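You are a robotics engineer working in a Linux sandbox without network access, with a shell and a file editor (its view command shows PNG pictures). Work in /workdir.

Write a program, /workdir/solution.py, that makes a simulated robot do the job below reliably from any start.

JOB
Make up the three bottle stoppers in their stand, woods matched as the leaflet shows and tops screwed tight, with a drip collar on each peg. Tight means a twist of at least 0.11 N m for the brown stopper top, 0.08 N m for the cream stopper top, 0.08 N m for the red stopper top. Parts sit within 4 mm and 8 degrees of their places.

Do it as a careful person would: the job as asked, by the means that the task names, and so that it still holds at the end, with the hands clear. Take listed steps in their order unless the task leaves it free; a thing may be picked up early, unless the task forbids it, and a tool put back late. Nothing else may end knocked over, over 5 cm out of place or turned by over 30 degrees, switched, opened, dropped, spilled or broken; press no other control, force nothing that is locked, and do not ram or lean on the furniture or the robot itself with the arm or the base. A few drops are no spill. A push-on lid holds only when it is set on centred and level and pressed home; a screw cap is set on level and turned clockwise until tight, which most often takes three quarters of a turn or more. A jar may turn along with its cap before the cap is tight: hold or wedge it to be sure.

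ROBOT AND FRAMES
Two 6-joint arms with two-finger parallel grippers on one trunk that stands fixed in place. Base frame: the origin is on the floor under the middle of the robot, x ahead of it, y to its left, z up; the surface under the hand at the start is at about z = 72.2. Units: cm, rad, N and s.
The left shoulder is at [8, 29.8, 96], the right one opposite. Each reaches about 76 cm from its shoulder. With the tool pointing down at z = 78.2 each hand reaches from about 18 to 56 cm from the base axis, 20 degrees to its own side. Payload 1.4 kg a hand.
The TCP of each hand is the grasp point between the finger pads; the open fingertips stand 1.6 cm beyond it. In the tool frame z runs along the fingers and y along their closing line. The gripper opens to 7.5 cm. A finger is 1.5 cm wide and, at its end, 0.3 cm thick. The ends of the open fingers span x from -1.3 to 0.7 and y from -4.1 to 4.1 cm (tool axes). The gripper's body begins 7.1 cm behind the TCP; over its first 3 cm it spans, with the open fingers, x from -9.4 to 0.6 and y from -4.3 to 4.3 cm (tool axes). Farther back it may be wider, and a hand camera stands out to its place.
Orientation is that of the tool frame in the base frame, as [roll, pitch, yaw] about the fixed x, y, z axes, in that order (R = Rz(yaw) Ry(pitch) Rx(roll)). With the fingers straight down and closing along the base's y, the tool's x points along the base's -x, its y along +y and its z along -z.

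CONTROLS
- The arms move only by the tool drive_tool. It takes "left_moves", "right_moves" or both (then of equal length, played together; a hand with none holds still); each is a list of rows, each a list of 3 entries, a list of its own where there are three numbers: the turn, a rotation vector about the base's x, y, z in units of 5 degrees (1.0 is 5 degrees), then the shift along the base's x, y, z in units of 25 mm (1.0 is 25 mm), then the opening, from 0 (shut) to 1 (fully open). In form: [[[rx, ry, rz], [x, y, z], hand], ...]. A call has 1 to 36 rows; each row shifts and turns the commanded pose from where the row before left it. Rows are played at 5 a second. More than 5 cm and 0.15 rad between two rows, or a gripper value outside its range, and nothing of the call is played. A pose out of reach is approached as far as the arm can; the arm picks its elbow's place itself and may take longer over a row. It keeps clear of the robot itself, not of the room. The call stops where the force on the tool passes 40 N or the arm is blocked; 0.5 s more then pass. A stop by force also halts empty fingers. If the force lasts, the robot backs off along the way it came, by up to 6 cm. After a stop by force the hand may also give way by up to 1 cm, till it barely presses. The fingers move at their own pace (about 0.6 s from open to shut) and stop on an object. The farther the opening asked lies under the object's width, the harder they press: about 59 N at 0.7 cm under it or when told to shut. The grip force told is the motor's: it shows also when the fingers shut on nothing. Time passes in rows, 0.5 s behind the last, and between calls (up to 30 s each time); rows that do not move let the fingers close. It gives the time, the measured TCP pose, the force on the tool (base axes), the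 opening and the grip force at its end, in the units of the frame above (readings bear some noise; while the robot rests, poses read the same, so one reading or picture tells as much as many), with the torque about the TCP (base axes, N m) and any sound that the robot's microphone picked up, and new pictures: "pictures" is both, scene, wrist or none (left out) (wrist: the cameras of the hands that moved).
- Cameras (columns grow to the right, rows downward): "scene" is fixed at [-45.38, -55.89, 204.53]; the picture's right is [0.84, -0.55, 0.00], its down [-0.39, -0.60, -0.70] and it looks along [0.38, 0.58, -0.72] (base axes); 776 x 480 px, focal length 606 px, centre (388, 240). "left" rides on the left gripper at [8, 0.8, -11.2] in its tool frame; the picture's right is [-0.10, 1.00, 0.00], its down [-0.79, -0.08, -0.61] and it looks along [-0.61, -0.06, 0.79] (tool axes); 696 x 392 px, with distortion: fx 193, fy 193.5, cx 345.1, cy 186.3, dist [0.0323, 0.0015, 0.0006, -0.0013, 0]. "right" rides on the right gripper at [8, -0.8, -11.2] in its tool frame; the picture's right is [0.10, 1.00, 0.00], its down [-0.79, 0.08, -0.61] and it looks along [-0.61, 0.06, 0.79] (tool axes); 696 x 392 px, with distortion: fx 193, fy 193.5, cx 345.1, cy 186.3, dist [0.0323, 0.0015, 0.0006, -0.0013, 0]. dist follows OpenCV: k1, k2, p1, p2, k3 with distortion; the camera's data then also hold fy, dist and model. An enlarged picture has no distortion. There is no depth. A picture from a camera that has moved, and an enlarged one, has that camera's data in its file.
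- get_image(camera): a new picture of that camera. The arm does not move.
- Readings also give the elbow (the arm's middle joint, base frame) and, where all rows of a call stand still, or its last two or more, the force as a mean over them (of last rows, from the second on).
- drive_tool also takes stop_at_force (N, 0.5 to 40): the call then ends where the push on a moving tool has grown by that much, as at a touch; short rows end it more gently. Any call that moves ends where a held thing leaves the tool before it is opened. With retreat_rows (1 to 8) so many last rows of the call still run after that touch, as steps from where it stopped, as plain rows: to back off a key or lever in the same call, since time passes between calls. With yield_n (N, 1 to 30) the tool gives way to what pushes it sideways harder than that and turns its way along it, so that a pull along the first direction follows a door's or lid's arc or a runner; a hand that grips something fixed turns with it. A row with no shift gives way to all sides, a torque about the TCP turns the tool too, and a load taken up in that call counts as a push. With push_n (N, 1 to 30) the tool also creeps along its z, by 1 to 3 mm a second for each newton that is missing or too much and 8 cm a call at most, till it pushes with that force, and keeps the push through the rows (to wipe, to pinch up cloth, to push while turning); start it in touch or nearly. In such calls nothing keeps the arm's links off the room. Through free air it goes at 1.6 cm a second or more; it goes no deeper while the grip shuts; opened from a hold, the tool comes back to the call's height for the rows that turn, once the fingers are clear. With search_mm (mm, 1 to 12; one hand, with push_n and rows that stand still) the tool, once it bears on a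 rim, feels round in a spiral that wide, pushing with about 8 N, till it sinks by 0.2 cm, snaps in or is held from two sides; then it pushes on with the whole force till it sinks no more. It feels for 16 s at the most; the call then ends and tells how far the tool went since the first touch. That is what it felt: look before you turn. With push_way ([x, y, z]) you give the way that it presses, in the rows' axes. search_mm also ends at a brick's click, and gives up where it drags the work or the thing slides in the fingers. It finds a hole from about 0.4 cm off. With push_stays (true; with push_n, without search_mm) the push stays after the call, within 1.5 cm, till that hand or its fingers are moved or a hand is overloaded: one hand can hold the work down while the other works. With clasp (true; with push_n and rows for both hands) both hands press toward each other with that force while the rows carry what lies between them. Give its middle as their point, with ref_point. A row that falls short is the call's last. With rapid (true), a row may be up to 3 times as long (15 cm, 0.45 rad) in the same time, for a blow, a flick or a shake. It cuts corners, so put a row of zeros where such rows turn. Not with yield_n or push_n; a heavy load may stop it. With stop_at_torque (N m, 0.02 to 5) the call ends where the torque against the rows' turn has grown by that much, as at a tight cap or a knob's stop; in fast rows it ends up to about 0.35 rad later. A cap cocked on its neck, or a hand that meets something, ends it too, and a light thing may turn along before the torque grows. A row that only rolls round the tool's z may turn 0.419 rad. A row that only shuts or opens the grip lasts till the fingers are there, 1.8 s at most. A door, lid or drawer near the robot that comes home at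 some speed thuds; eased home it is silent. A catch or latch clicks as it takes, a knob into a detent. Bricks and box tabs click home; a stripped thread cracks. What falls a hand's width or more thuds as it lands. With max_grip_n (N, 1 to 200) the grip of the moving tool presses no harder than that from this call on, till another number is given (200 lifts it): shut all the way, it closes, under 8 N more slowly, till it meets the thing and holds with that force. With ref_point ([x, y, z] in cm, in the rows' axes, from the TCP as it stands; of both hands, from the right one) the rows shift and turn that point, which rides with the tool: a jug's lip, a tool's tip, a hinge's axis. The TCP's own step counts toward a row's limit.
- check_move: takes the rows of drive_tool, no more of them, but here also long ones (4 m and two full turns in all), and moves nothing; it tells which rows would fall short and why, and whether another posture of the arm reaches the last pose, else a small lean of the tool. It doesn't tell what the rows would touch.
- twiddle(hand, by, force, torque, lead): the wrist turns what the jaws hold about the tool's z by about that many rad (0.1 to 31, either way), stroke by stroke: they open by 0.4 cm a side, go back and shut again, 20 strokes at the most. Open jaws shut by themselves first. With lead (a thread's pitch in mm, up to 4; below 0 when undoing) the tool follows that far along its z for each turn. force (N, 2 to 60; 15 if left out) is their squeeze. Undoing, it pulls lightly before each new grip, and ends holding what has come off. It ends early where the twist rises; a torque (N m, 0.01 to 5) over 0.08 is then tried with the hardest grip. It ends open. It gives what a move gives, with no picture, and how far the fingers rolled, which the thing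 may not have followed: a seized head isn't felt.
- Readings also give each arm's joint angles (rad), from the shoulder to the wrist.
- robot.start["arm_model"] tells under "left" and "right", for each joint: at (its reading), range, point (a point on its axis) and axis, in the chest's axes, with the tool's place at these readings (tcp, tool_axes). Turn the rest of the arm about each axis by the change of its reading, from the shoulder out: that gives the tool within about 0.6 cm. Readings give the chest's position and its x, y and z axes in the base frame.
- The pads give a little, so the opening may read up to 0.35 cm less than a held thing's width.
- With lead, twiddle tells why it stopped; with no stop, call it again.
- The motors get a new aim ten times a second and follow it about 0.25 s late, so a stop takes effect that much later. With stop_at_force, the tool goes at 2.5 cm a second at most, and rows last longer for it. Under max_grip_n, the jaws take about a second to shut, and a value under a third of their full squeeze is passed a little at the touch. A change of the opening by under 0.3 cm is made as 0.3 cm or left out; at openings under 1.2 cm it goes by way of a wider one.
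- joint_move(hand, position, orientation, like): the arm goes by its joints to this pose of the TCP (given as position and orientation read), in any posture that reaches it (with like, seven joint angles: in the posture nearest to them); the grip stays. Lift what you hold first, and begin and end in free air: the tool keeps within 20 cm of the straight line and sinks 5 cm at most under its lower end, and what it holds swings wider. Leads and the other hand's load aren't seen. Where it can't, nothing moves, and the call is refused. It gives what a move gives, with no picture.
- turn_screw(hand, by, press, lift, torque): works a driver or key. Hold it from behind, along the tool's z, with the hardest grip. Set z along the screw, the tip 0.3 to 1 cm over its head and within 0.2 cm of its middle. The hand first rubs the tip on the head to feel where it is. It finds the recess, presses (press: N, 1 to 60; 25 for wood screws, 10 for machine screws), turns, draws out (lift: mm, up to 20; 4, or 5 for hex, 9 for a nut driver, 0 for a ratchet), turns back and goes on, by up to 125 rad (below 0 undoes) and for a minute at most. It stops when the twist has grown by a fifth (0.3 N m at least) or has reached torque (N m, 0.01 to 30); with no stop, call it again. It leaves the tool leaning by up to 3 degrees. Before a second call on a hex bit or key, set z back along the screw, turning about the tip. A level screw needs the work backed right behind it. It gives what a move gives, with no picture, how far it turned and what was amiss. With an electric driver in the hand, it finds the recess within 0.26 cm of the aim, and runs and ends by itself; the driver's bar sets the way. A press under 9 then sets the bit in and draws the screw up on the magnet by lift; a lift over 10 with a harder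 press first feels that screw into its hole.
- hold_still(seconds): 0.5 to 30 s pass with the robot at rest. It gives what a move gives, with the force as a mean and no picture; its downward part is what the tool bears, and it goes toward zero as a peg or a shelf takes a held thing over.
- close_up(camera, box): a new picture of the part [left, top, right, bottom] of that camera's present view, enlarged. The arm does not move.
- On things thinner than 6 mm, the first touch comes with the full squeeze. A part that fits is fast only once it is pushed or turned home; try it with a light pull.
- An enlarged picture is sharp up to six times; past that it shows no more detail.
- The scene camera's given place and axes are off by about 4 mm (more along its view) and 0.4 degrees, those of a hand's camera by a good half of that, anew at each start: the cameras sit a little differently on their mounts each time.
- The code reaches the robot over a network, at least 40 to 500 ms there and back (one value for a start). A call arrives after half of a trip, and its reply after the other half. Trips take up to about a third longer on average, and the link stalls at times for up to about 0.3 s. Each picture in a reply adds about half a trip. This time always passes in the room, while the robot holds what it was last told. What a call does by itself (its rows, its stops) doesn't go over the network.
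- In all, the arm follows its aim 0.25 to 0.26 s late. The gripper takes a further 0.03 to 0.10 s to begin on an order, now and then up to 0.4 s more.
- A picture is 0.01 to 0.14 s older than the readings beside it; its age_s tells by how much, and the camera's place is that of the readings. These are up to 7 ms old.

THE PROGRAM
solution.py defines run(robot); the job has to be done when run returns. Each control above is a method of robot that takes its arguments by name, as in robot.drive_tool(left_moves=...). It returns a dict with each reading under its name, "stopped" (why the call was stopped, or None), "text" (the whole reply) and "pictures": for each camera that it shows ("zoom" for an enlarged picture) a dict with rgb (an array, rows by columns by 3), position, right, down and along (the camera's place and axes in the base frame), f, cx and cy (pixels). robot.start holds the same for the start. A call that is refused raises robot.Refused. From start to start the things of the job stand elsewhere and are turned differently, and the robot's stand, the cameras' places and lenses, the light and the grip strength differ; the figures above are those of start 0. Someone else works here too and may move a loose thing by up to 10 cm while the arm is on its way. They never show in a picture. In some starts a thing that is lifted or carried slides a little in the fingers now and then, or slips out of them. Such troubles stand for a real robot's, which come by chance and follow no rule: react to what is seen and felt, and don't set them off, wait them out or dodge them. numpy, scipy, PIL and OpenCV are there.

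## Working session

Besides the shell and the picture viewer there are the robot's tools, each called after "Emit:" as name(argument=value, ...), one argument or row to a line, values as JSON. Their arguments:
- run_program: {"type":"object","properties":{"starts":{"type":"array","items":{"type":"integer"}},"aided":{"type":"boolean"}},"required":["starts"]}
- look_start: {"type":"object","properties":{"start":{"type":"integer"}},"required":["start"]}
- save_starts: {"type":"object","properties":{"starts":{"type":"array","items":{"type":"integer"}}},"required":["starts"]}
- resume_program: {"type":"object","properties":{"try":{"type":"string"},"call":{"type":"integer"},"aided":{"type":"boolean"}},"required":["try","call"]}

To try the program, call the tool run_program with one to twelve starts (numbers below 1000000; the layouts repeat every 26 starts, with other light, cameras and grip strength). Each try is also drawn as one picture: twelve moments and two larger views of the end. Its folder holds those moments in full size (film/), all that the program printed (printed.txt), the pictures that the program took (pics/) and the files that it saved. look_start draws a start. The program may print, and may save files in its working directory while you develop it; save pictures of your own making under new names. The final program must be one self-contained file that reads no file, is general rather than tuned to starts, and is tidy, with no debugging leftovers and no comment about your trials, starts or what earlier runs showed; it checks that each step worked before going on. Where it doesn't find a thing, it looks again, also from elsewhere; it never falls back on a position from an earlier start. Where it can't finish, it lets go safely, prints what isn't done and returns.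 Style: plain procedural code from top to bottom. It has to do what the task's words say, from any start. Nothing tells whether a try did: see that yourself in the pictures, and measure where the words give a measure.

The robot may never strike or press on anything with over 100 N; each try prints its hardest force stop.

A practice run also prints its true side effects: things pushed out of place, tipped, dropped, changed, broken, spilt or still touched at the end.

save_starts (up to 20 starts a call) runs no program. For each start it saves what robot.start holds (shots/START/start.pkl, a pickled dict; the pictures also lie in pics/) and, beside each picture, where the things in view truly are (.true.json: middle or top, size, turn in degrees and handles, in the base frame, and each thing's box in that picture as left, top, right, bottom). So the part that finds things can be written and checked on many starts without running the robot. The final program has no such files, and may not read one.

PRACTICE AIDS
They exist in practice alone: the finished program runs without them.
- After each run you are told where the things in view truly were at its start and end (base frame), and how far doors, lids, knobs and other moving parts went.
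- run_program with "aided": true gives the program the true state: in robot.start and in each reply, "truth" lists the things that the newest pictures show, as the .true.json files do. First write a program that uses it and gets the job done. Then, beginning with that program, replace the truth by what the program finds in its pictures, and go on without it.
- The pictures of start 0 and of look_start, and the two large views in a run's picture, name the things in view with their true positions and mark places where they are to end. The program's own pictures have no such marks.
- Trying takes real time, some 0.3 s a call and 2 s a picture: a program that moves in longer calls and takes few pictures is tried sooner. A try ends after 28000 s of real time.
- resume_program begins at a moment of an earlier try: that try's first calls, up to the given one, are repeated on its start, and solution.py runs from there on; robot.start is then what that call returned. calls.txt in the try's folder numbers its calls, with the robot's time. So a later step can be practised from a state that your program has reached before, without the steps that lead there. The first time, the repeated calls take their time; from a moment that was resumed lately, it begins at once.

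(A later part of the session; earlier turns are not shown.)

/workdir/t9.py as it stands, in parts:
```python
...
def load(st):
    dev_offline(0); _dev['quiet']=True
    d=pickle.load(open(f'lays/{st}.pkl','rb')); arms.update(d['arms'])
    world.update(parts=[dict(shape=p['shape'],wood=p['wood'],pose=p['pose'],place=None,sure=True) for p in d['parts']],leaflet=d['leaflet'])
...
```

```bash
cd /workdir && awk '$2>940 && $2<1400 && ($4=="get_image")' runs/050_start147/calls.txt | awk '{printf "%s:%s ", $1,$2}'; echo; ls runs/050_start147/pics | grep png | awk -F_ '$1>640 && $1<980' | sort -n | tr '\n' ' '; cat mont.py; cat src/g_handling.py | grep -v '#dev$'
```

```text
691:949.0 697:959.0 701:964.9 705:968.6 758:1072.5 762:1079.2 767:1085.1 778:1098.3 783:1121.5 791:1130.1 802:1145.4 807:1157.9 815:1165.8 819:1172.6 824:1178.3 835:1188.7 840:1200.8 848:1209.5 852:1214.4 857:1217.9 868:1228.3 874:1239.8 879:1244.5 884:1248.8 889:1262.4 895:1267.0 901:1272.2 907:1285.1 912:1290.8 916:1295.3 920:1312.5 926:1316.8 931:1323.0 936:1342.8 942:1347.3 948:1351.9 953:1357.6 957:1379.2 963:1383.7 969:1388.2 
655_right.png 656_zoom.png 659_right.png 660_zoom.png 661_zoom.png 664_right.png 665_zoom.png 666_zoom.png 674_right.png 675_zoom.png 680_left.png 681_zoom.png 689_right.png 690_zoom.png 693_right.png 694_zoom.png 697_right.png 698_zoom.png 702_left.png 703_zoom.png 711_left.png 712_zoom.png 715_left.png 716_zoom.png 717_zoom.png 720_left.png 721_zoom.png 722_zoom.png 740_left.png 741_zoom.png 746_left.png 747_zoom.png 751_right.png 752_zoom.png 755_right.png 756_zoom.png 810_left.png 811_zoom.png 814_left.png 815_zoom.png 816_zoom.png 819_left.png 820_zoom.png 821_zoom.png 830_left.png 831_zoom.png 835_right.png 836_zoom.png 844_right.png 845_zoom.png 855_right.png 856_zoom.png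 860_left.png 861_zoom.png 868_left.png 869_zoom.png 872_left.png 873_zoom.png 874_zoom.png 877_left.png 878_zoom.png 879_zoom.png 889_left.png 890_zoom.png 894_right.png 895_zoom.png 902_right.png 903_zoom.png 906_right.png 907_zoom.png 908_zoom.png 911_right.png 912_zoom.png 913_zoom.png 922_right.png 923_zoom.png 928_left.png 929_zoom.png 930_zoom.png 933_left.png 934_zoom.png 935_zoom.png 938_left.png 939_zoom.png 940_zoom.png 944_left.png 945_zoom.png 946_zoom.png 947_zoom.png 950_left.png 951_zoom.png 952_zoom.png 953_zoom.png 956_left.png 957_zoom.png 958_zoom.png 959_zoom.png 962_left.png 963_zoom.png 964_zoom.png 967_left.png 968_zoom.png 971_left.png 972_zoom.png 975_left.png 976_zoom.png 977_zoom.png 978_zoom.png import sys,cv2,glob,numpy as np
# mont.py dir cols scale names...
d=sys.argv[1]; cols=int(sys.argv[2]); sc=float(sys.argv[3])
ims=[]
for n in sys.argv[4:]:
    for f in sorted(glob.glob(f'{d}/{n}*.[pj][np]g')):
        im=cv2.resize(cv2.imread(f),(int(696*sc),int(392*sc)),interpolation=cv2.INTER_AREA); cv2.putText(im,f.split('/')[-1][:-4],(3,12),0,0.45,(255,0,255)); ims.append(im)
while len(ims)%cols: ims.append(ims[0]*0)
cv2.imwrite('/workdir/v/m.png',np.vstack([np.hstack(ims[i:i+cols]) for i in range(0,len(ims),cols)]))
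# ---------------------------------------------------------------- handling a part

# How high a hand hovers over a grasp, how hard it grips (N), and the opening under which it holds nothing.
HOVER = 5.5
GRIP = 40
EMPTY = 0.8
# The ways that a part may have moved between the pads: along the tool's x and z, and round the closing line.
SLIDES = [(0.7, 0, 0), (-0.7, 0, 0), (0, 0.8, 0), (0, 0, 0.15), (0, 0, -0.15), (0, 0, 0.35), (0, 0, -0.35)]


def title(part):
    return part['shape'] if ' ' in part['shape'] else f"{part['wood']} {part['shape']}"


def enlarge(view, shape, pose):
    return close_up(view, middle(shape, pose), max(length(shape) / 2, 2.0) + 1.2)


def confirm(hand, part):
    """Measures from close by where a loose part lies; it counts as lost where it is not found there."""
    shape, pose = part['shape'], part['pose']
    zoom = enlarge(look(hand), shape, pose)
    upright = angle_between(pose[1][:, 2], UP) < 8
    guesses = [(pose[0], np.eye(3))] if upright else [pose] + [reversed_pose(shape, pose)] * (kind(shape) == 'top')
    doubt = pose_doubt((0.3, 0.3, 0.12), 0.005 if upright else (0.05, 0.05, 0.15))
    fits = [fit_round_about(shape, guess, [zoom], doubt, known_things([part])) for guess in guesses]
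    found, share, count = max(fits, key=lambda fit: fit[1] + 0.05 * (fit is fits[0]))
    if share < ENOUGH[kind(shape)] - 0.05 or count < 25:
        part['sure'] = False
        raise Trouble(f'the {title(part)} is not where it was')
    part['pose'] = found


def check_hold(hand, view, spread):
    """Measures how the part lies in the hand; a large slide or turn has to fit clearly better."""
    arm = arms[hand]
    shape, tool = arm['held']['shape'], view['tool']
    expected = compose(tool, arm['hold'])
    zoom = enlarge(view, shape, expected)
    lean = 0.01 if shape in REVERSIBLE else 0.4 * spread
    doubt = pose_doubt((spread, 0.3 * spread, spread), (0.4 * lean, lean, 0.4 * lean), tool[1])
    slides = [(0, 0, 0)] + SLIDES
    starts = [shifted(turned(expected, tool[0] + tool[1] @ PAD, rotation(tool[1][:, 1] * turn)), tool[1] @ (x, 0, z))
              for x, z, turn in slides]
    fits = [fit_part(shape, start, [unmasked(zoom)], doubt) for start in starts]
    pose, share, _ = max(fits, key=lambda fit: fit[1] * min(fit[2], fits[0][2]) * (1.15 if fit is fits[0] else 1))
    if share > 0.25:
        arm['hold'] = compose(inverse(tool), pose)


def centred(shape, hold):
    """How a part lies in the hand once the fingers have pushed it into their middle."""
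    return shifted(hold, (0, -waist(shape, hold)[1], 0))


def pick_up(part, seat):
    """Takes a part on the cheapest way to its seat; tells the plan."""
    shape = part['shape']
    for _ in range(3):
        way, before = plan(part, seat), part['pose']
        if way['cost'] == math.inf:
            raise Trouble(f'no grasp was found for the {title(part)}')
        hand = way['hand']
        world['grasp'] = part, hand, way['pose'][1]
        park(OTHER[hand])
        arms[hand]['opening'] = way['opening']
        travel(hand, shifted(way['pose'], HOVER * UP))
        confirm(hand, part)
        step = waist(shape, part['pose']) - waist(shape, before)
        if np.linalg.norm(step) < 0.8 and angle_between(before[1][:, 2], part['pose'][1][:, 2]) < 8:
            break
    else:
        raise Trouble(f'the {title(part)} does not lie still')
    arm, grasp = arms[hand], shifted(way['pose'], step * (1, 1, 0))
    deeper = shifted(grasp, 0.3 * grasp[1][:, 2])
    if kind(shape) in ('top', 'stopper') and min(gaps(deeper, hand_balls(hand, way['opening']), [part])) > 0.4:
        grasp = deeper if joint_room(reach(hand, deeper)[0]) > 0.1 else grasp
    part['sure'] = False
    move(hand, shifted(grasp, 2.8 * UP))
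    steer(hand, np.zeros(3), grasp[0], (0.9, 0.1))
    if np.linalg.norm(tool_pose(hand)[0] - grasp[0]) > 0.7:
        raise Trouble(f'the fingers did not get down to the {title(part)}')
    grip(hand, 0, GRIP)
    hold = compose(inverse(tool_pose(hand)), part['pose'])
    narrowest = min(2 * max(r for r, _ in PROFILES[shape]), length(shape))
    if not narrowest - 0.8 < arm['width'] < way['opening'] - 0.3:
        raise Trouble(f'the fingers did not close on the {title(part)}')
    if shape in REVERSIBLE and hold[1][2, 2] > 0:
        hold = reversed_pose(shape, hold)
    arm.update(held=part, hold=centred(shape, hold))
    part.update(pose=None, place=None, sure=True)
    move(hand, shifted(grasp, HOVER * UP))
    check_hold(hand, look(hand), 0.3)
    return way


def let_go(hand, steps=(1.0,), pace=0.4):
    """Opens the fingers by each of these steps and lifts them clear."""
    arm = arms[hand]
    for step in steps:
        grip(hand, min(arm['width'] + step, FULL_OPENING))
        arm['held'] = None
    move(hand, shifted(tool_pose(hand), HOVER * UP), pace)


def put_down(hand, pose, tool):
    """Lays the held part on the board. The fingers stay beside it till it lies still, and leave it slowly."""
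    part = arms[hand]['held']
    travel(hand, shifted(tool, 3 * UP))
    move(hand, shifted(tool, 1.0 * UP))
    steer(hand, np.zeros(3), tool[0], (0.3, -0.1))
    part['pose'] = pose
    let_go(hand, (0.8, 0.8, 1.0), 0.13)
    if angle_between(pose[1][:, 2], UP) < 45:
        part['pose'] = middle(part['shape'], pose) * (1, 1, 0), np.eye(3)
    confirm(hand, part)


def fetch(part, place):
    """Brings a part into a hand in such a way that it can be seated; tells the hand and its pose at the seat."""
    for _ in range(4):
        lay = part['pose']
        way = pick_up(part, seat_pose(part['shape'], place))
        hand = way['hand']
        cost, tool = best_seating(hand, part, arms[hand]['hold'], seat_pose(part['shape'], place))
        detour = best_station(hand, part, arms[hand]['hold'], way['stations'] + [{'pose': lay, 'to come': 20.0}])
        if cost < detour[0]:
            return hand, tool
        if detour[0] == math.inf:
            break
        put_down(hand, *detour[1:])
    raise Trouble(f'the {title(part)} could not be taken the right way round')


# ---------------------------------------------------------------- seating a part

# Where the pecks come down, outward from the shoulder and to the side. A part that is pressed on a rim slides outward.
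PECKS = [(-0.12, 0), (-0.12, 0), (-0.15, -0.13), (-0.15, 0.13), (0.08, 0), (-0.3, 0), (-0.12, -0.23), (-0.12, 0.23),
         (0.1, -0.12), (0.1, 0.12)]


def find_entry(hand, shape, place):
    """Measures in one view how the part lies in the hand and where the hole, stud or peg is that it goes to."""
    view = look(hand)
    check_hold(hand, view, 0.15)
    y = (PEGS if shape == 'collar' else HOLES)[place]
    stand, share, _ = fit_edges(stand_outline, world['stand'], [view],
                                    pose_doubt((0.2, 0.2, 0.1), (0.003, 0.003, 0.01)), (0.4, 0.3, 0.2, 0.15))
    entry = compose(stand, (np.array([0, y, ENTRY[kind(shape)]]), np.eye(3)))[0]
    zoom = close_up(view, entry, 3.0)
    doubt = pose_doubt(0.05, 0.003)
    if kind(shape) in ('cone', 'stopper'):
        pose, share, _ = fit_edges(stand_outline, stand, [zoom], doubt, (0.15, 0.1, 0.1))
        seen = compose(pose, (np.array([0, y, ENTRY[kind(shape)]]), np.eye(3)))[0]
    else:
        target, foot = ('peg', STAND[1][2]) if shape == 'collar' else ('cone', SEATED['cone'])
        expected = compose(stand, (np.array([0, y, foot]), np.eye(3)))
        others = [(other, pose) for other, pose in things_in_view()
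                  if other != target or np.linalg.norm(pose[0] - expected[0]) > 2]
        pose, share, _ = fit_part(target, expected, [zoom], doubt, (0.2, 0.15, 0.1, 0.1), others)
        seen = pose[0] + pose[1][:, 2] * (ENTRY[kind(shape)] - foot)
    return seen if share > 0.3 else entry


def foot_of_held(hand):
    return compose(tool_pose(hand), arms[hand]['hold'])[0]


def level_over(hand, point):
    """Moves the held part upright to a point."""
    tool = tool_pose(hand)
    foot, axes = compose(tool, arms[hand]['hold'])
    move(hand, shifted(turned(tool, foot, swing(axes[:, 2], UP)), point - foot))


def insert(hand, place, tool):
    """Sets the held part over its hole, stud or peg, pecks till it sinks, and lowers it to its seat."""
    arm = arms[hand]
    shape = arm['held']['shape']
    depth = ENTRY[kind(shape)] - SEATED[kind(shape)]
    travel(hand, shifted(tool, (depth + 2.0) * UP))
    entry = find_entry(hand, shape, place)
    level_over(hand, entry + 1.3 * UP)
    outward = unit((entry - shoulder(hand)) * (1, 1, 0))
    sideways = np.cross(UP, outward)
    for i, (out, side) in enumerate(PECKS):
        if i % 2 == 0:
            entry = find_entry(hand, shape, place)
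            if angle_between(compose(tool_pose(hand), arm['hold'])[1][:, 2], UP) > 2.5:
                level_over(hand, entry + 1.3 * UP)
        goal = entry + out * outward + side * sideways
        steer(hand, arm['hold'][0], goal, (0.9, 0.5))
        for _ in range(2):
            stray = (goal - foot_of_held(hand)) @ sideways
            if abs(stray) > 0.08:
                nudge(hand, stray * sideways)
        free, height = arm['aim'], foot_of_held(hand)[2] - entry[2]
        nudge(hand, -(height + 1.2) * UP, 0.15)
        for _ in range(4):
            miss = entry + side * sideways - foot_of_held(hand)
            if miss[2] > 0.35:
                drive(hand, [shifted(free, -(height + depth + 0.3) * UP)], 0.2, rests=0)
                return entry
            nudge(hand, unit(miss * (1, 1, 0)) * np.clip(1.5 * np.linalg.norm(miss[:2]), 0.15, 0.35), 0.2)
        drive(hand, [shifted(free, 1.2 * UP)], 0.4, rests=0)
    raise Trouble(f"the {title(arm['held'])} does not go on")


def press_home(hand, entry):
    """Pushes the held part down to its seat. A hard push drags the stand, so the last bit is left to its weight."""
    shape, pushed = arms[hand]['held']['shape'], 0.0
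    for near_enough in (0.15, 0.55, 0.55):
        left = foot_of_held(hand)[2] - entry[2] + ENTRY[kind(shape)] - SEATED[kind(shape)]
        if left < near_enough:
            break
        push = min(left + 0.2, 1.0)
        nudge(hand, -push * UP, 0.2)
        pushed += push
    if pushed > 1:
        nudge(hand, pushed * UP, 0.2)


def fit_at_seat(part, place, views):
    """Looks for a part on or over its seat. Notes its pose (none if it is not there) and its place if it sits well."""
    shape = part['shape']
    seat = seat_pose(shape, place)
    others = [thing for thing in known_things([part]) if np.linalg.norm((thing[1][0] - seat[0])[:2]) > 2]
    snug = pose_doubt((0.1, 0.1, 0.05), 0.01)
    askew = pose_doubt((0.1, 0.1, 0.3), (0.05, 0.05, 0.01))
    fits = [fit_part(shape, seat, views, snug, others=others)]
    fits += [fit_part(shape, shifted(seat, height * UP), views, askew, others=others)
             for height in np.linspace(0, ENTRY[kind(shape)] - SEATED[kind(shape)], 4)]
    pose, share, _ = max(fits, key=lambda fit: fit[1] + 0.12 * (fit is fits[0]))
    part.update(pose=pose if share > ENOUGH[kind(shape)] - 0.08 else None, place=None)
    if part['pose'] is not None and np.linalg.norm(pose[0] - seat[0]) < 0.45 and angle_between(pose[1][:, 2], UP) < 8:
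        part.update(pose=seat, place=None if kind(shape) == 'top' else place)


def set_in_place(hand, place, tool):
    part = arms[hand]['held']
    press_home(hand, insert(hand, place, tool))
    seat = seat_pose(part['shape'], place)
    part.update(pose=seat, sure=False)
    let_go(hand)
    fit_at_seat(part, place, [enlarge(look(hand), part['shape'], seat)])
    if part['place'] is None:
        part['pose'] = seat
        raise Trouble(f'the {title(part)} does not sit at its place')
    part['sure'] = True
```

```bash
cd /workdir && python - <<'EOF'
import json,glob,os
fs=sorted(glob.glob('runs/050_start147/pics/*.json'),key=lambda f:int(os.path.basename(f).split('_')[0]))
print(json.load(open(fs[10])).keys())
EOF
sed -n '755,830p' runs/050_start147/calls.txt | awk '{printf "%s:%s:%s ", $1,$2,substr($4,1,4)}'; python mont.py runs/050_start147/pics 3 0.62 740_ 746_ 751_ 755_ 810_ 814_ 819_ 830_ 835_ 844_ 855_ 860_
```

```text
dict_keys(['position', 'right', 'down', 'along', 'f', 'cx', 'cy', 'fy', 'dist', 'model', 'age_s'])
755:1068.0:driv 756:1071.2:driv 757:1072.4:hold 758:1072.5:get_ 759:1072.9:clos 760:1077.8:driv 761:1079.0:hold 762:1079.2:get_ 763:1081.8:clos 764:1082.5:clos 765:1083.8:driv 766:1084.9:hold 767:1085.1:get_ 768:1087.8:clos 769:1088.5:clos 770:1089.5:driv 771:1090.6:driv 772:1091.5:driv 773:1092.8:driv 774:1094.3:driv 775:1095.4:driv 776:1096.9:driv 777:1098.1:hold 778:1098.3:get_ 779:1100.1:clos 780:1116.6:driv 781:1120.1:driv 782:1121.3:hold 783:1121.5:get_ 784:1121.8:clos 785:1123.3:driv 786:1124.4:driv 787:1125.3:driv 788:1127.3:driv 789:1128.7:driv 790:1129.9:hold 791:1130.1:get_ 792:1130.4:clos 793:1135.0:driv 794:1136.0:driv 795:1136.9:driv 796:1137.8:driv 797:1138.9:driv 798:1139.8:driv 799:1140.9:driv 800:1144.1:driv 801:1145.2:hold 802:1145.4:get_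 803:1145.8:clos 804:1152.2:driv 805:1156.5:driv 806:1157.7:hold 807:1157.9:get_ 808:1158.2:clos 809:1159.7:driv 810:1160.6:driv 811:1161.5:driv 812:1163.0:driv 813:1164.5:driv 814:1165.7:hold 815:1165.8:get_ 816:1166.2:clos 817:1171.2:driv 818:1172.4:hold 819:1172.6:get_ 820:1174.0:clos 821:1174.8:clos 822:1177.0:driv 823:1178.2:hold 824:1178.3:get_ 825:1178.8:clos 826:1179.5:clos 827:1180.5:driv 828:1181.3:driv 829:1182.2:driv 830:1183.7:driv 
```

View /workdir/v/m.png

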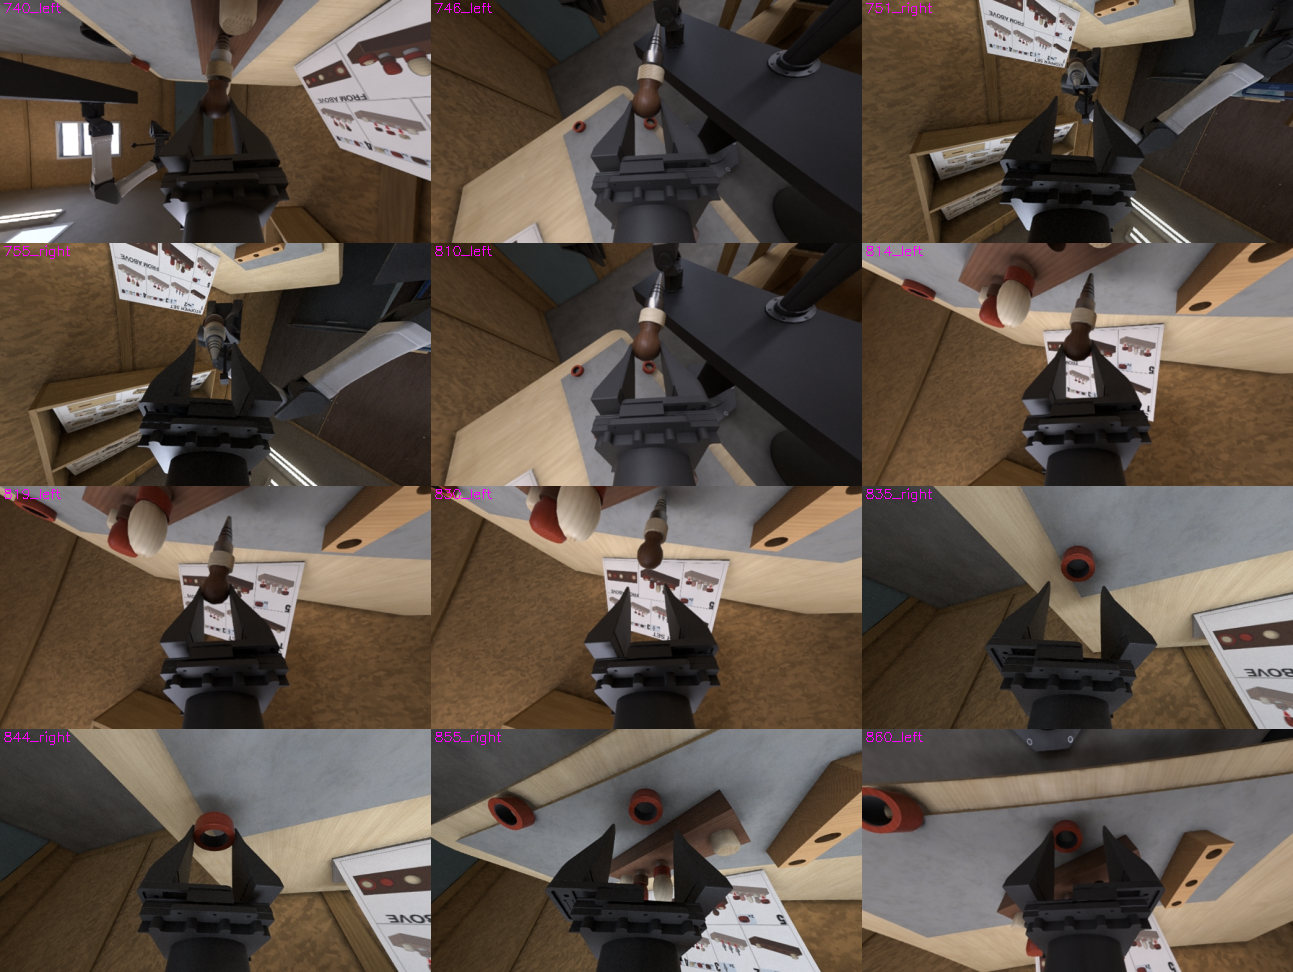

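```bash
cd /workdir && cat src/b_vision.py | grep -v '#dev$' | sed -n '1,303p'
```

```text
# ---------------------------------------------------------------- cameras

# Smoothed pictures are kept as whole numbers, with so many steps to a grey level.
SHADES = np.float32(64)


def make_view(picture):
    u, _, v = np.linalg.svd(np.array([picture['right'], picture['down'], picture['along']], float).T)
    return dict(eye=(np.array(picture['position'], float), u @ v),
                focal=np.array([picture['f'], picture.get('fy', picture['f'])]),
                centre=np.array([picture['cx'], picture['cy']]), lens=np.array(picture.get('dist', [0.0] * 5)),
                smooth=np.uint16(cv2.GaussianBlur(picture['rgb'] * SHADES, (0, 0), 0.8)),
                blocked=np.zeros(picture['rgb'].shape[:2], np.uint8), enlarged=False)


def softened(view, blur):
    return cv2.GaussianBlur(view['smooth'] / SHADES, (0, 0), blur)


def bend_rays(view, x, y):
    k1, k2, p1, p2 = view['lens'][:4]
    r2 = x * x + y * y
    gain = 1 + k1 * r2 + k2 * r2 * r2
    return x * gain + 2 * p1 * x * y + p2 * (r2 + 2 * x * x), y * gain + p1 * (r2 + 2 * y * y) + 2 * p2 * x * y


def project(view, points, eye=None):
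    position, axes = eye or view['eye']
    local = (points - position) @ axes
    depth = np.maximum(local[..., 2], 0.25 * np.linalg.norm(local, axis=-1))
    return np.stack(bend_rays(view, local[..., 0] / depth, local[..., 1] / depth), -1) * view['focal'] + view['centre']


def sample(image, pixels):
    flat = pixels.reshape(-1, 2).astype(np.float32)
    rows = np.resize(flat, (len(flat) // 512 + 1, 512, 2)) if len(flat) else np.zeros((1, 512, 2), np.float32)
    values = cv2.remap(image, rows[..., 0], rows[..., 1], cv2.INTER_LINEAR, borderMode=cv2.BORDER_REPLICATE)
    return values.reshape(-1, *image.shape[2:])[:len(flat)].reshape(*pixels.shape[:-1], *image.shape[2:])


def colours_at(view, pixels):
    return sample(view['smooth'], pixels) / SHADES


def in_frame(view, pixels):
    high, wide = view['blocked'].shape
    inside = (pixels > 3).all(-1) & (pixels < (wide - 4, high - 4)).all(-1)
    return inside & (sample(view['blocked'], pixels) == 0)


def in_picture(view, points):
    return in_frame(view, project(view, points))


def behind_box(origin, points, box):
    with np.errstate(divide='ignore', invalid='ignore'):
        a, b = (box[0] + 0.05 - origin) / (points - origin), (box[1] - 0.05 - origin) / (points - origin)
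    enter, leave = np.minimum(a, b).max(-1), np.maximum(a, b).min(-1)
    return (enter < leave) & (enter < 0.995) & (leave > 0)


def in_sight(view, points):
    """Which points the picture shows, with the hand, the board, the rack and the stand in the way."""
    origin = view['eye'][0]
    hidden = behind_box(origin, points, RACK) | behind_box(origin, points, BOARD)
    return in_picture(view, points) & ~hidden & ~behind_box(in_stand_axes(origin), in_stand_axes(points), STAND)


def hand_view(hand, picture):
    """A hand camera's picture, placed by the arm's model, with the pixels that the gripper covers marked."""
    view = make_view(picture)
    arm = arms[hand]
    view.update(hand=hand, q=arm['q'], given=view['eye'], width=arm['width'], reading=arm['reading'],
                tool=tool_pose(hand))
    view['eye'] = expected_eye(hand, arm['q'], view['given'])[0]
    half = arm['width'] / 2
    solids = [list(itertools.product((1.6, -9.4), (-6.3, 6.3), (-5.7, -9.0))),
              list(itertools.product((1.0, -8.0), (-4.5, 4.5), (-9.0, -14.0)))]
    for side in (-1, 1):
        solids.append([(x, side * (half + out), z) for x, z, thick in
                       ((0.9, 1.8, 0.5), (-0.7, 1.8, 0.5), (0.9, -4.5, 2.6), (0.9, -6.0, 2.6), (-9.4, -4.2, 1.0))
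                       for out in (-0.05, thick)])
    for corners in solids:
        pixels = project(view, view['tool'][0] + np.array(corners) @ view['tool'][1].T)
        cv2.fillConvexPoly(view['blocked'], cv2.convexHull(np.round(pixels).astype(np.int32)), 255)
    return view


def unmasked(view):
    """The view for a thing that lies between the fingers."""
    return dict(view, blocked=np.zeros_like(view['blocked']))


def photograph(hand):
    """A picture that is taken once the arm has come to rest."""
    for _ in range(5):
        before = arms[hand]['reading']
        call('hold_still', seconds=0.5)
        if np.linalg.norm(difference(before, arms[hand]['reading']) * (1, 1, 1, 20, 20, 20)) < 0.2:
            break
    return hand_view(hand, call('get_image', camera=hand)['pictures'][hand])


def board_grey(view):
    if 'grey' not in view:
        points = np.array([(x, y, 0.0) for x in np.arange(-15, 15.1, 1.5) for y in np.arange(-39, 39.1, 1.5)])
        seen = colours_at(view, project(view, points[in_sight(view, points)]))
        view['grey'] = np.median(seen, 0) if len(seen) > 40 else None
    return view['grey']


def close_up(view, point, radius):
    """An enlarged picture round a point, taken from where the view was taken."""
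    size = np.array(view['blocked'].shape[::-1], float)
    ray = point - view['eye'][0]
    scale = view['focal'][0] / np.linalg.norm(ray) / (unit(ray) @ view['eye'][1][:, 2]) ** 2
    half = size / size[1] * np.clip(1.15 * radius * scale, size[1] / 12, size[1] / 3)
    centre = np.clip(project(view, point), half, size - half)
    box = [int(round(v)) for v in (*(centre - half), *(centre + half))]
    zoom = hand_view(view['hand'], call('close_up', camera=view['hand'], box=box)['pictures']['zoom'])
    return dict(zoom, grey=board_grey(view), enlarged=True)


# ---------------------------------------------------------------- edges

def edge_normals(view, points, tangents):
    pixels = project(view, points)
    along = unit(project(view, points + 0.02 * tangents) - pixels)
    return pixels, np.stack([along[:, 1], -along[:, 0]], -1)


def find_edges(view, pixels, normals, span):
    """How far along each normal the likeliest edge lies within span pixels, and how strong it is."""
    offsets = np.arange(-math.ceil(span) - 1, math.ceil(span) + 1.1, 0.5)
    along = np.stack([-normals[:, 1], normals[:, 0]], -1)[:, None]
    line = pixels[:, None] + offsets[None, :, None] * normals[:, None]
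    profile = sum(colours_at(view, line + k * along) for k in (-1.5, 0, 1.5)) / 3
    steep = np.linalg.norm(profile[:, 2:] - profile[:, :-2], axis=2) * 100 / (50 + profile[:, 1:-1].mean(2))
    before, here, after = steep[:, :-2], steep[:, 1:-1], steep[:, 2:]
    offsets = offsets[2:-2]
    merit = np.minimum(here, 25) * (here >= before) * (here > after) * np.exp(-(offsets / span) ** 2)
    pick = np.arange(len(pixels)), merit.argmax(1)
    finer = 0.25 * (before[pick] - after[pick]) / np.minimum(before[pick] - 2 * here[pick] + after[pick], -1e-6)
    return offsets[pick[1]] + np.clip(finer, -0.5, 0.5), here[pick] * (merit[pick] > 0)


def robust_step(slopes, offsets, trust, scale, stiffness, pull):
    """The change that moves a model onto its edges, heeding strays little, and what the edges tell of it."""
    change = np.zeros(len(pull))
    for _ in range(5):
        weight = trust / (1 + ((offsets - slopes @ change) / scale) ** 2)
        information = slopes.T @ (slopes * weight[:, None])
        change = np.linalg.solve(information + stiffness, slopes.T @ (weight * offsets) + stiffness @ pull)
    return change, information, offsets - slopes @ change


def box_edges(box, step, with_foot=False):
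    """Rows of point, tangent and the two faces' normals along the edges of a box."""
    rows = []
    for axis, ends in itertools.product(range(3), itertools.product((0, 1), repeat=2)):
        across = [i for i in range(3) if i != axis]
        if across[1] == 2 and ends[1] == 0 and not with_foot:
            continue
        count = max(1, int((box[1][axis] - box[0][axis]) / step))
        for share in (np.arange(count) + 0.5) / count:
            point = box[0] + share * (box[1] - box[0])
            point[across] = [box[end][i] for i, end in zip(across, ends)]
            normals = [np.eye(3)[i] * (2 * end - 1) for i, end in zip(across, ends)]
            rows.append(np.r_[point, np.eye(3)[axis], np.ravel(normals)])
    return np.array(rows)


def hole_edges(centre, radius):
    return np.array([np.r_[centre + radius * direction(heading, 90), direction(heading + 90, 90), UP, UP]
                     for heading in range(0, 360, 24)])


BOARD_EDGES = np.vstack([box_edges(BOARD, 1.0), box_edges(RACK, 0.8)]
                        + [hole_edges(np.array([x, 22.5, 4.0]), 0.98) for x in (-7, 0, 7)])
STAND_EDGES = np.vstack([box_edges(STAND, 0.6)] + [hole_edges(np.array([0, y, 4.2]), 0.95) for y in HOLES.values()])


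def placed_edges(edges, pose):
    edges = (edges.reshape(-1, 3) @ pose[1].T).reshape(-1, 12)
    edges[:, :3] += pose[0]
    return edges


def furniture_edges():
    return np.vstack([BOARD_EDGES, placed_edges(STAND_EDGES, world['stand'])])


def visible_edges(view, edges):
    back = unit(view['eye'][0] - edges[:, :3])
    facing = np.maximum((back * edges[:, 6:9]).sum(1), (back * edges[:, 9:]).sum(1))
    return edges[(facing > 0.05) & in_sight(view, edges[:, :3])]


def track(view, furniture, spans, expected, doubt):
    """Moves the view's eye till the furniture's edges fit the picture; tells the number and share of those met."""
    stiffness = np.linalg.inv(doubt)
    for span in spans:
        edges = visible_edges(view, furniture)
        if len(edges) < 25:
            return 0, 0.0, None
        pixels, normals = edge_normals(view, edges[:, :3], edges[:, 3:6])
        offsets, strength = find_edges(view, pixels, normals, span)
        moved = project(view, edges[:, :3], nudged_eyes(view['eye'], 1e-4 * np.eye(6)))
        slopes = ((moved - pixels) * normals).sum(2).T / 1e-4
        change, information, rest = robust_step(slopes, offsets, 1.0 * (strength > 4), 0.17 * span, stiffness,
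                                                difference(view['eye'], expected))
        view['eye'] = nudged(view['eye'], change)
    met = (strength > 4) & (np.abs(rest) < 0.7)
    return met.sum(), met.mean(), information + np.diag([0.1] * 3 + [10] * 3)


def nudged_eyes(eye, changes):
    return eye[0] + changes[:, None, :3], rotation(changes[:, 3:]) @ eye[1]


def best_changes(view, changes, blur, count):
    """Those changes of the camera's pose that lay the furniture's edges on the strongest gradients."""
    soft = softened(view, blur) * blur
    free = cv2.erode(np.uint8(view['blocked'] == 0), np.ones((5, 5), np.uint8), borderValue=0)[..., None]
    edges = furniture_edges()[::2]
    eyes = nudged_eyes(view['eye'], changes)
    pixels = project(view, edges[:, :3], eyes)
    along = unit(project(view, edges[:, :3] + 0.02 * edges[:, 3:6], eyes) - pixels)
    across = (sample(cv2.Sobel(soft, -1, 1, 0) * free, pixels) * along[..., 1:]
              - sample(cv2.Sobel(soft, -1, 0, 1) * free, pixels) * along[..., :1])
    back = eyes[0] - edges[:, :3]
    front = np.maximum((back * edges[:, 6:9]).sum(2), (back * edges[:, 9:]).sum(2)) > 0
    scores = (np.minimum(np.linalg.norm(across, axis=2), 120) * front).sum(1)
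    return changes[np.argsort(scores)[::-1][:count]]


def scatter(doubt, count):
    """Changes that cover a covariance, the first of them zero."""
    draws = np.random.default_rng(0).standard_normal((count, len(doubt)))
    draws[0] = 0
    return draws @ np.linalg.cholesky(doubt).T


def sight(view):
    """Measures where a hand's picture was taken from and refines the arm's model with it."""
    hand = view['hand']
    expected, slopes = expected_eye(hand, view['q'], view['given'])
    doubt = slopes @ arms[hand]['doubt'] @ slopes.T + pose_doubt(0.12, 0.005)
    blur = np.sqrt(np.trace(doubt[:3, :3]) + 400 * np.trace(doubt[3:, 3:]))
    view['eye'] = expected
    starts, spans = np.zeros((1, 6)), (5, 3, 2, 2)
    if blur > 0.6:
        starts, spans = scatter(doubt, 800), (12, 8, 8, 6, 5, 4, 3, 2, 2)
        if blur > 8:
            shifts = [np.r_[x, y, 0, 0, 0, yaw] for x in np.arange(-16, 16.1, 2) for y in np.arange(-20, 20.1, 2)
                      for yaw in (-0.1, 0, 0.1)]
            leans = scatter(pose_doubt(0.5, 0.04), 60)
            leans[:, :3] += np.cross(leans[:, 3:], expected[0][2] * (UP - 0.7 * expected[1][:, 2] * (1, 1, 0)))
            starts = (best_changes(view, np.array(shifts), 6, 50)[:, None] + leans).reshape(-1, 6)
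        starts = np.vstack([np.zeros(6), best_changes(view, starts, 3, 4 if blur <= 8 else 10)])
    trials = []
    for start in starts:
        view['eye'] = nudged(expected, start)
        trials.append((*track(view, furniture_edges(), spans, expected, doubt), view['eye']))
    count, share, information, seen = max(trials, key=lambda trial: trial[0] * trial[1])
    miss = difference(expected, seen)
    good = count > (120 if blur > 2 else 40) and share > 0.6 and miss @ np.linalg.solve(doubt, miss) < 30
    if good:
        arms[hand]['sightings'] = arms[hand]['sightings'][-59:] + [(view['q'], view['given'], seen, information)]
        calibrate(hand)
    view['eye'] = expected_eye(hand, view['q'], view['given'])[0]
    view['tool'] = compose(correction(hand, view['q']), view['reading'])
    return good


def measure_mount(hand, views):
    """Finds how the camera sits on the hand from the dark fingertips, against the brightest of the pictures."""
    bright = np.max([view['smooth'].max(2) for view in views], 0) / SHADES
    view = views[0]
    eye = compose(inverse(view['reading']), view['given'])
    tips = np.array([[0.65, side * (view['width'] / 2 + 0.17), 1.57] for side in (-1, 1)])
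    seen = []
    for pixel in project(view, tips, eye):
        patch = sample(bright, pixel + np.stack(np.meshgrid(np.arange(-18, 18, 0.25), np.arange(-14, 22, 0.25)), -1))
        low, high = np.percentile(patch, (3, 60))
        labels = cv2.connectedComponents(np.uint8(patch < (low + high) / 2))[1]
        rows, columns = np.nonzero((labels > 0) & np.isin(labels, labels[-1]))
        if high < low + 40 or len(rows) == 0 or rows.min() == 0:
            return
        seen.append(pixel + (columns[rows < rows.min() + 12].mean() / 4 - 18, rows.min() / 4 - 14))
    mount = np.zeros(3)
    for _ in range(3):
        pixels = project(view, tips, shifted(eye, mount))
        moved = [project(view, tips, shifted(eye, mount + step)) for step in 0.01 * np.eye(3)]
        slopes = (moved - pixels).reshape(3, -1) / 0.01
        mount += np.linalg.lstsq(slopes.T, (seen - pixels).ravel(), rcond=None)[0]
    if np.linalg.norm(mount) < 1.0:
        arms[hand].update(mount=mount, mount_spread=np.full(3, 0.04))
        calibrate(hand)
```

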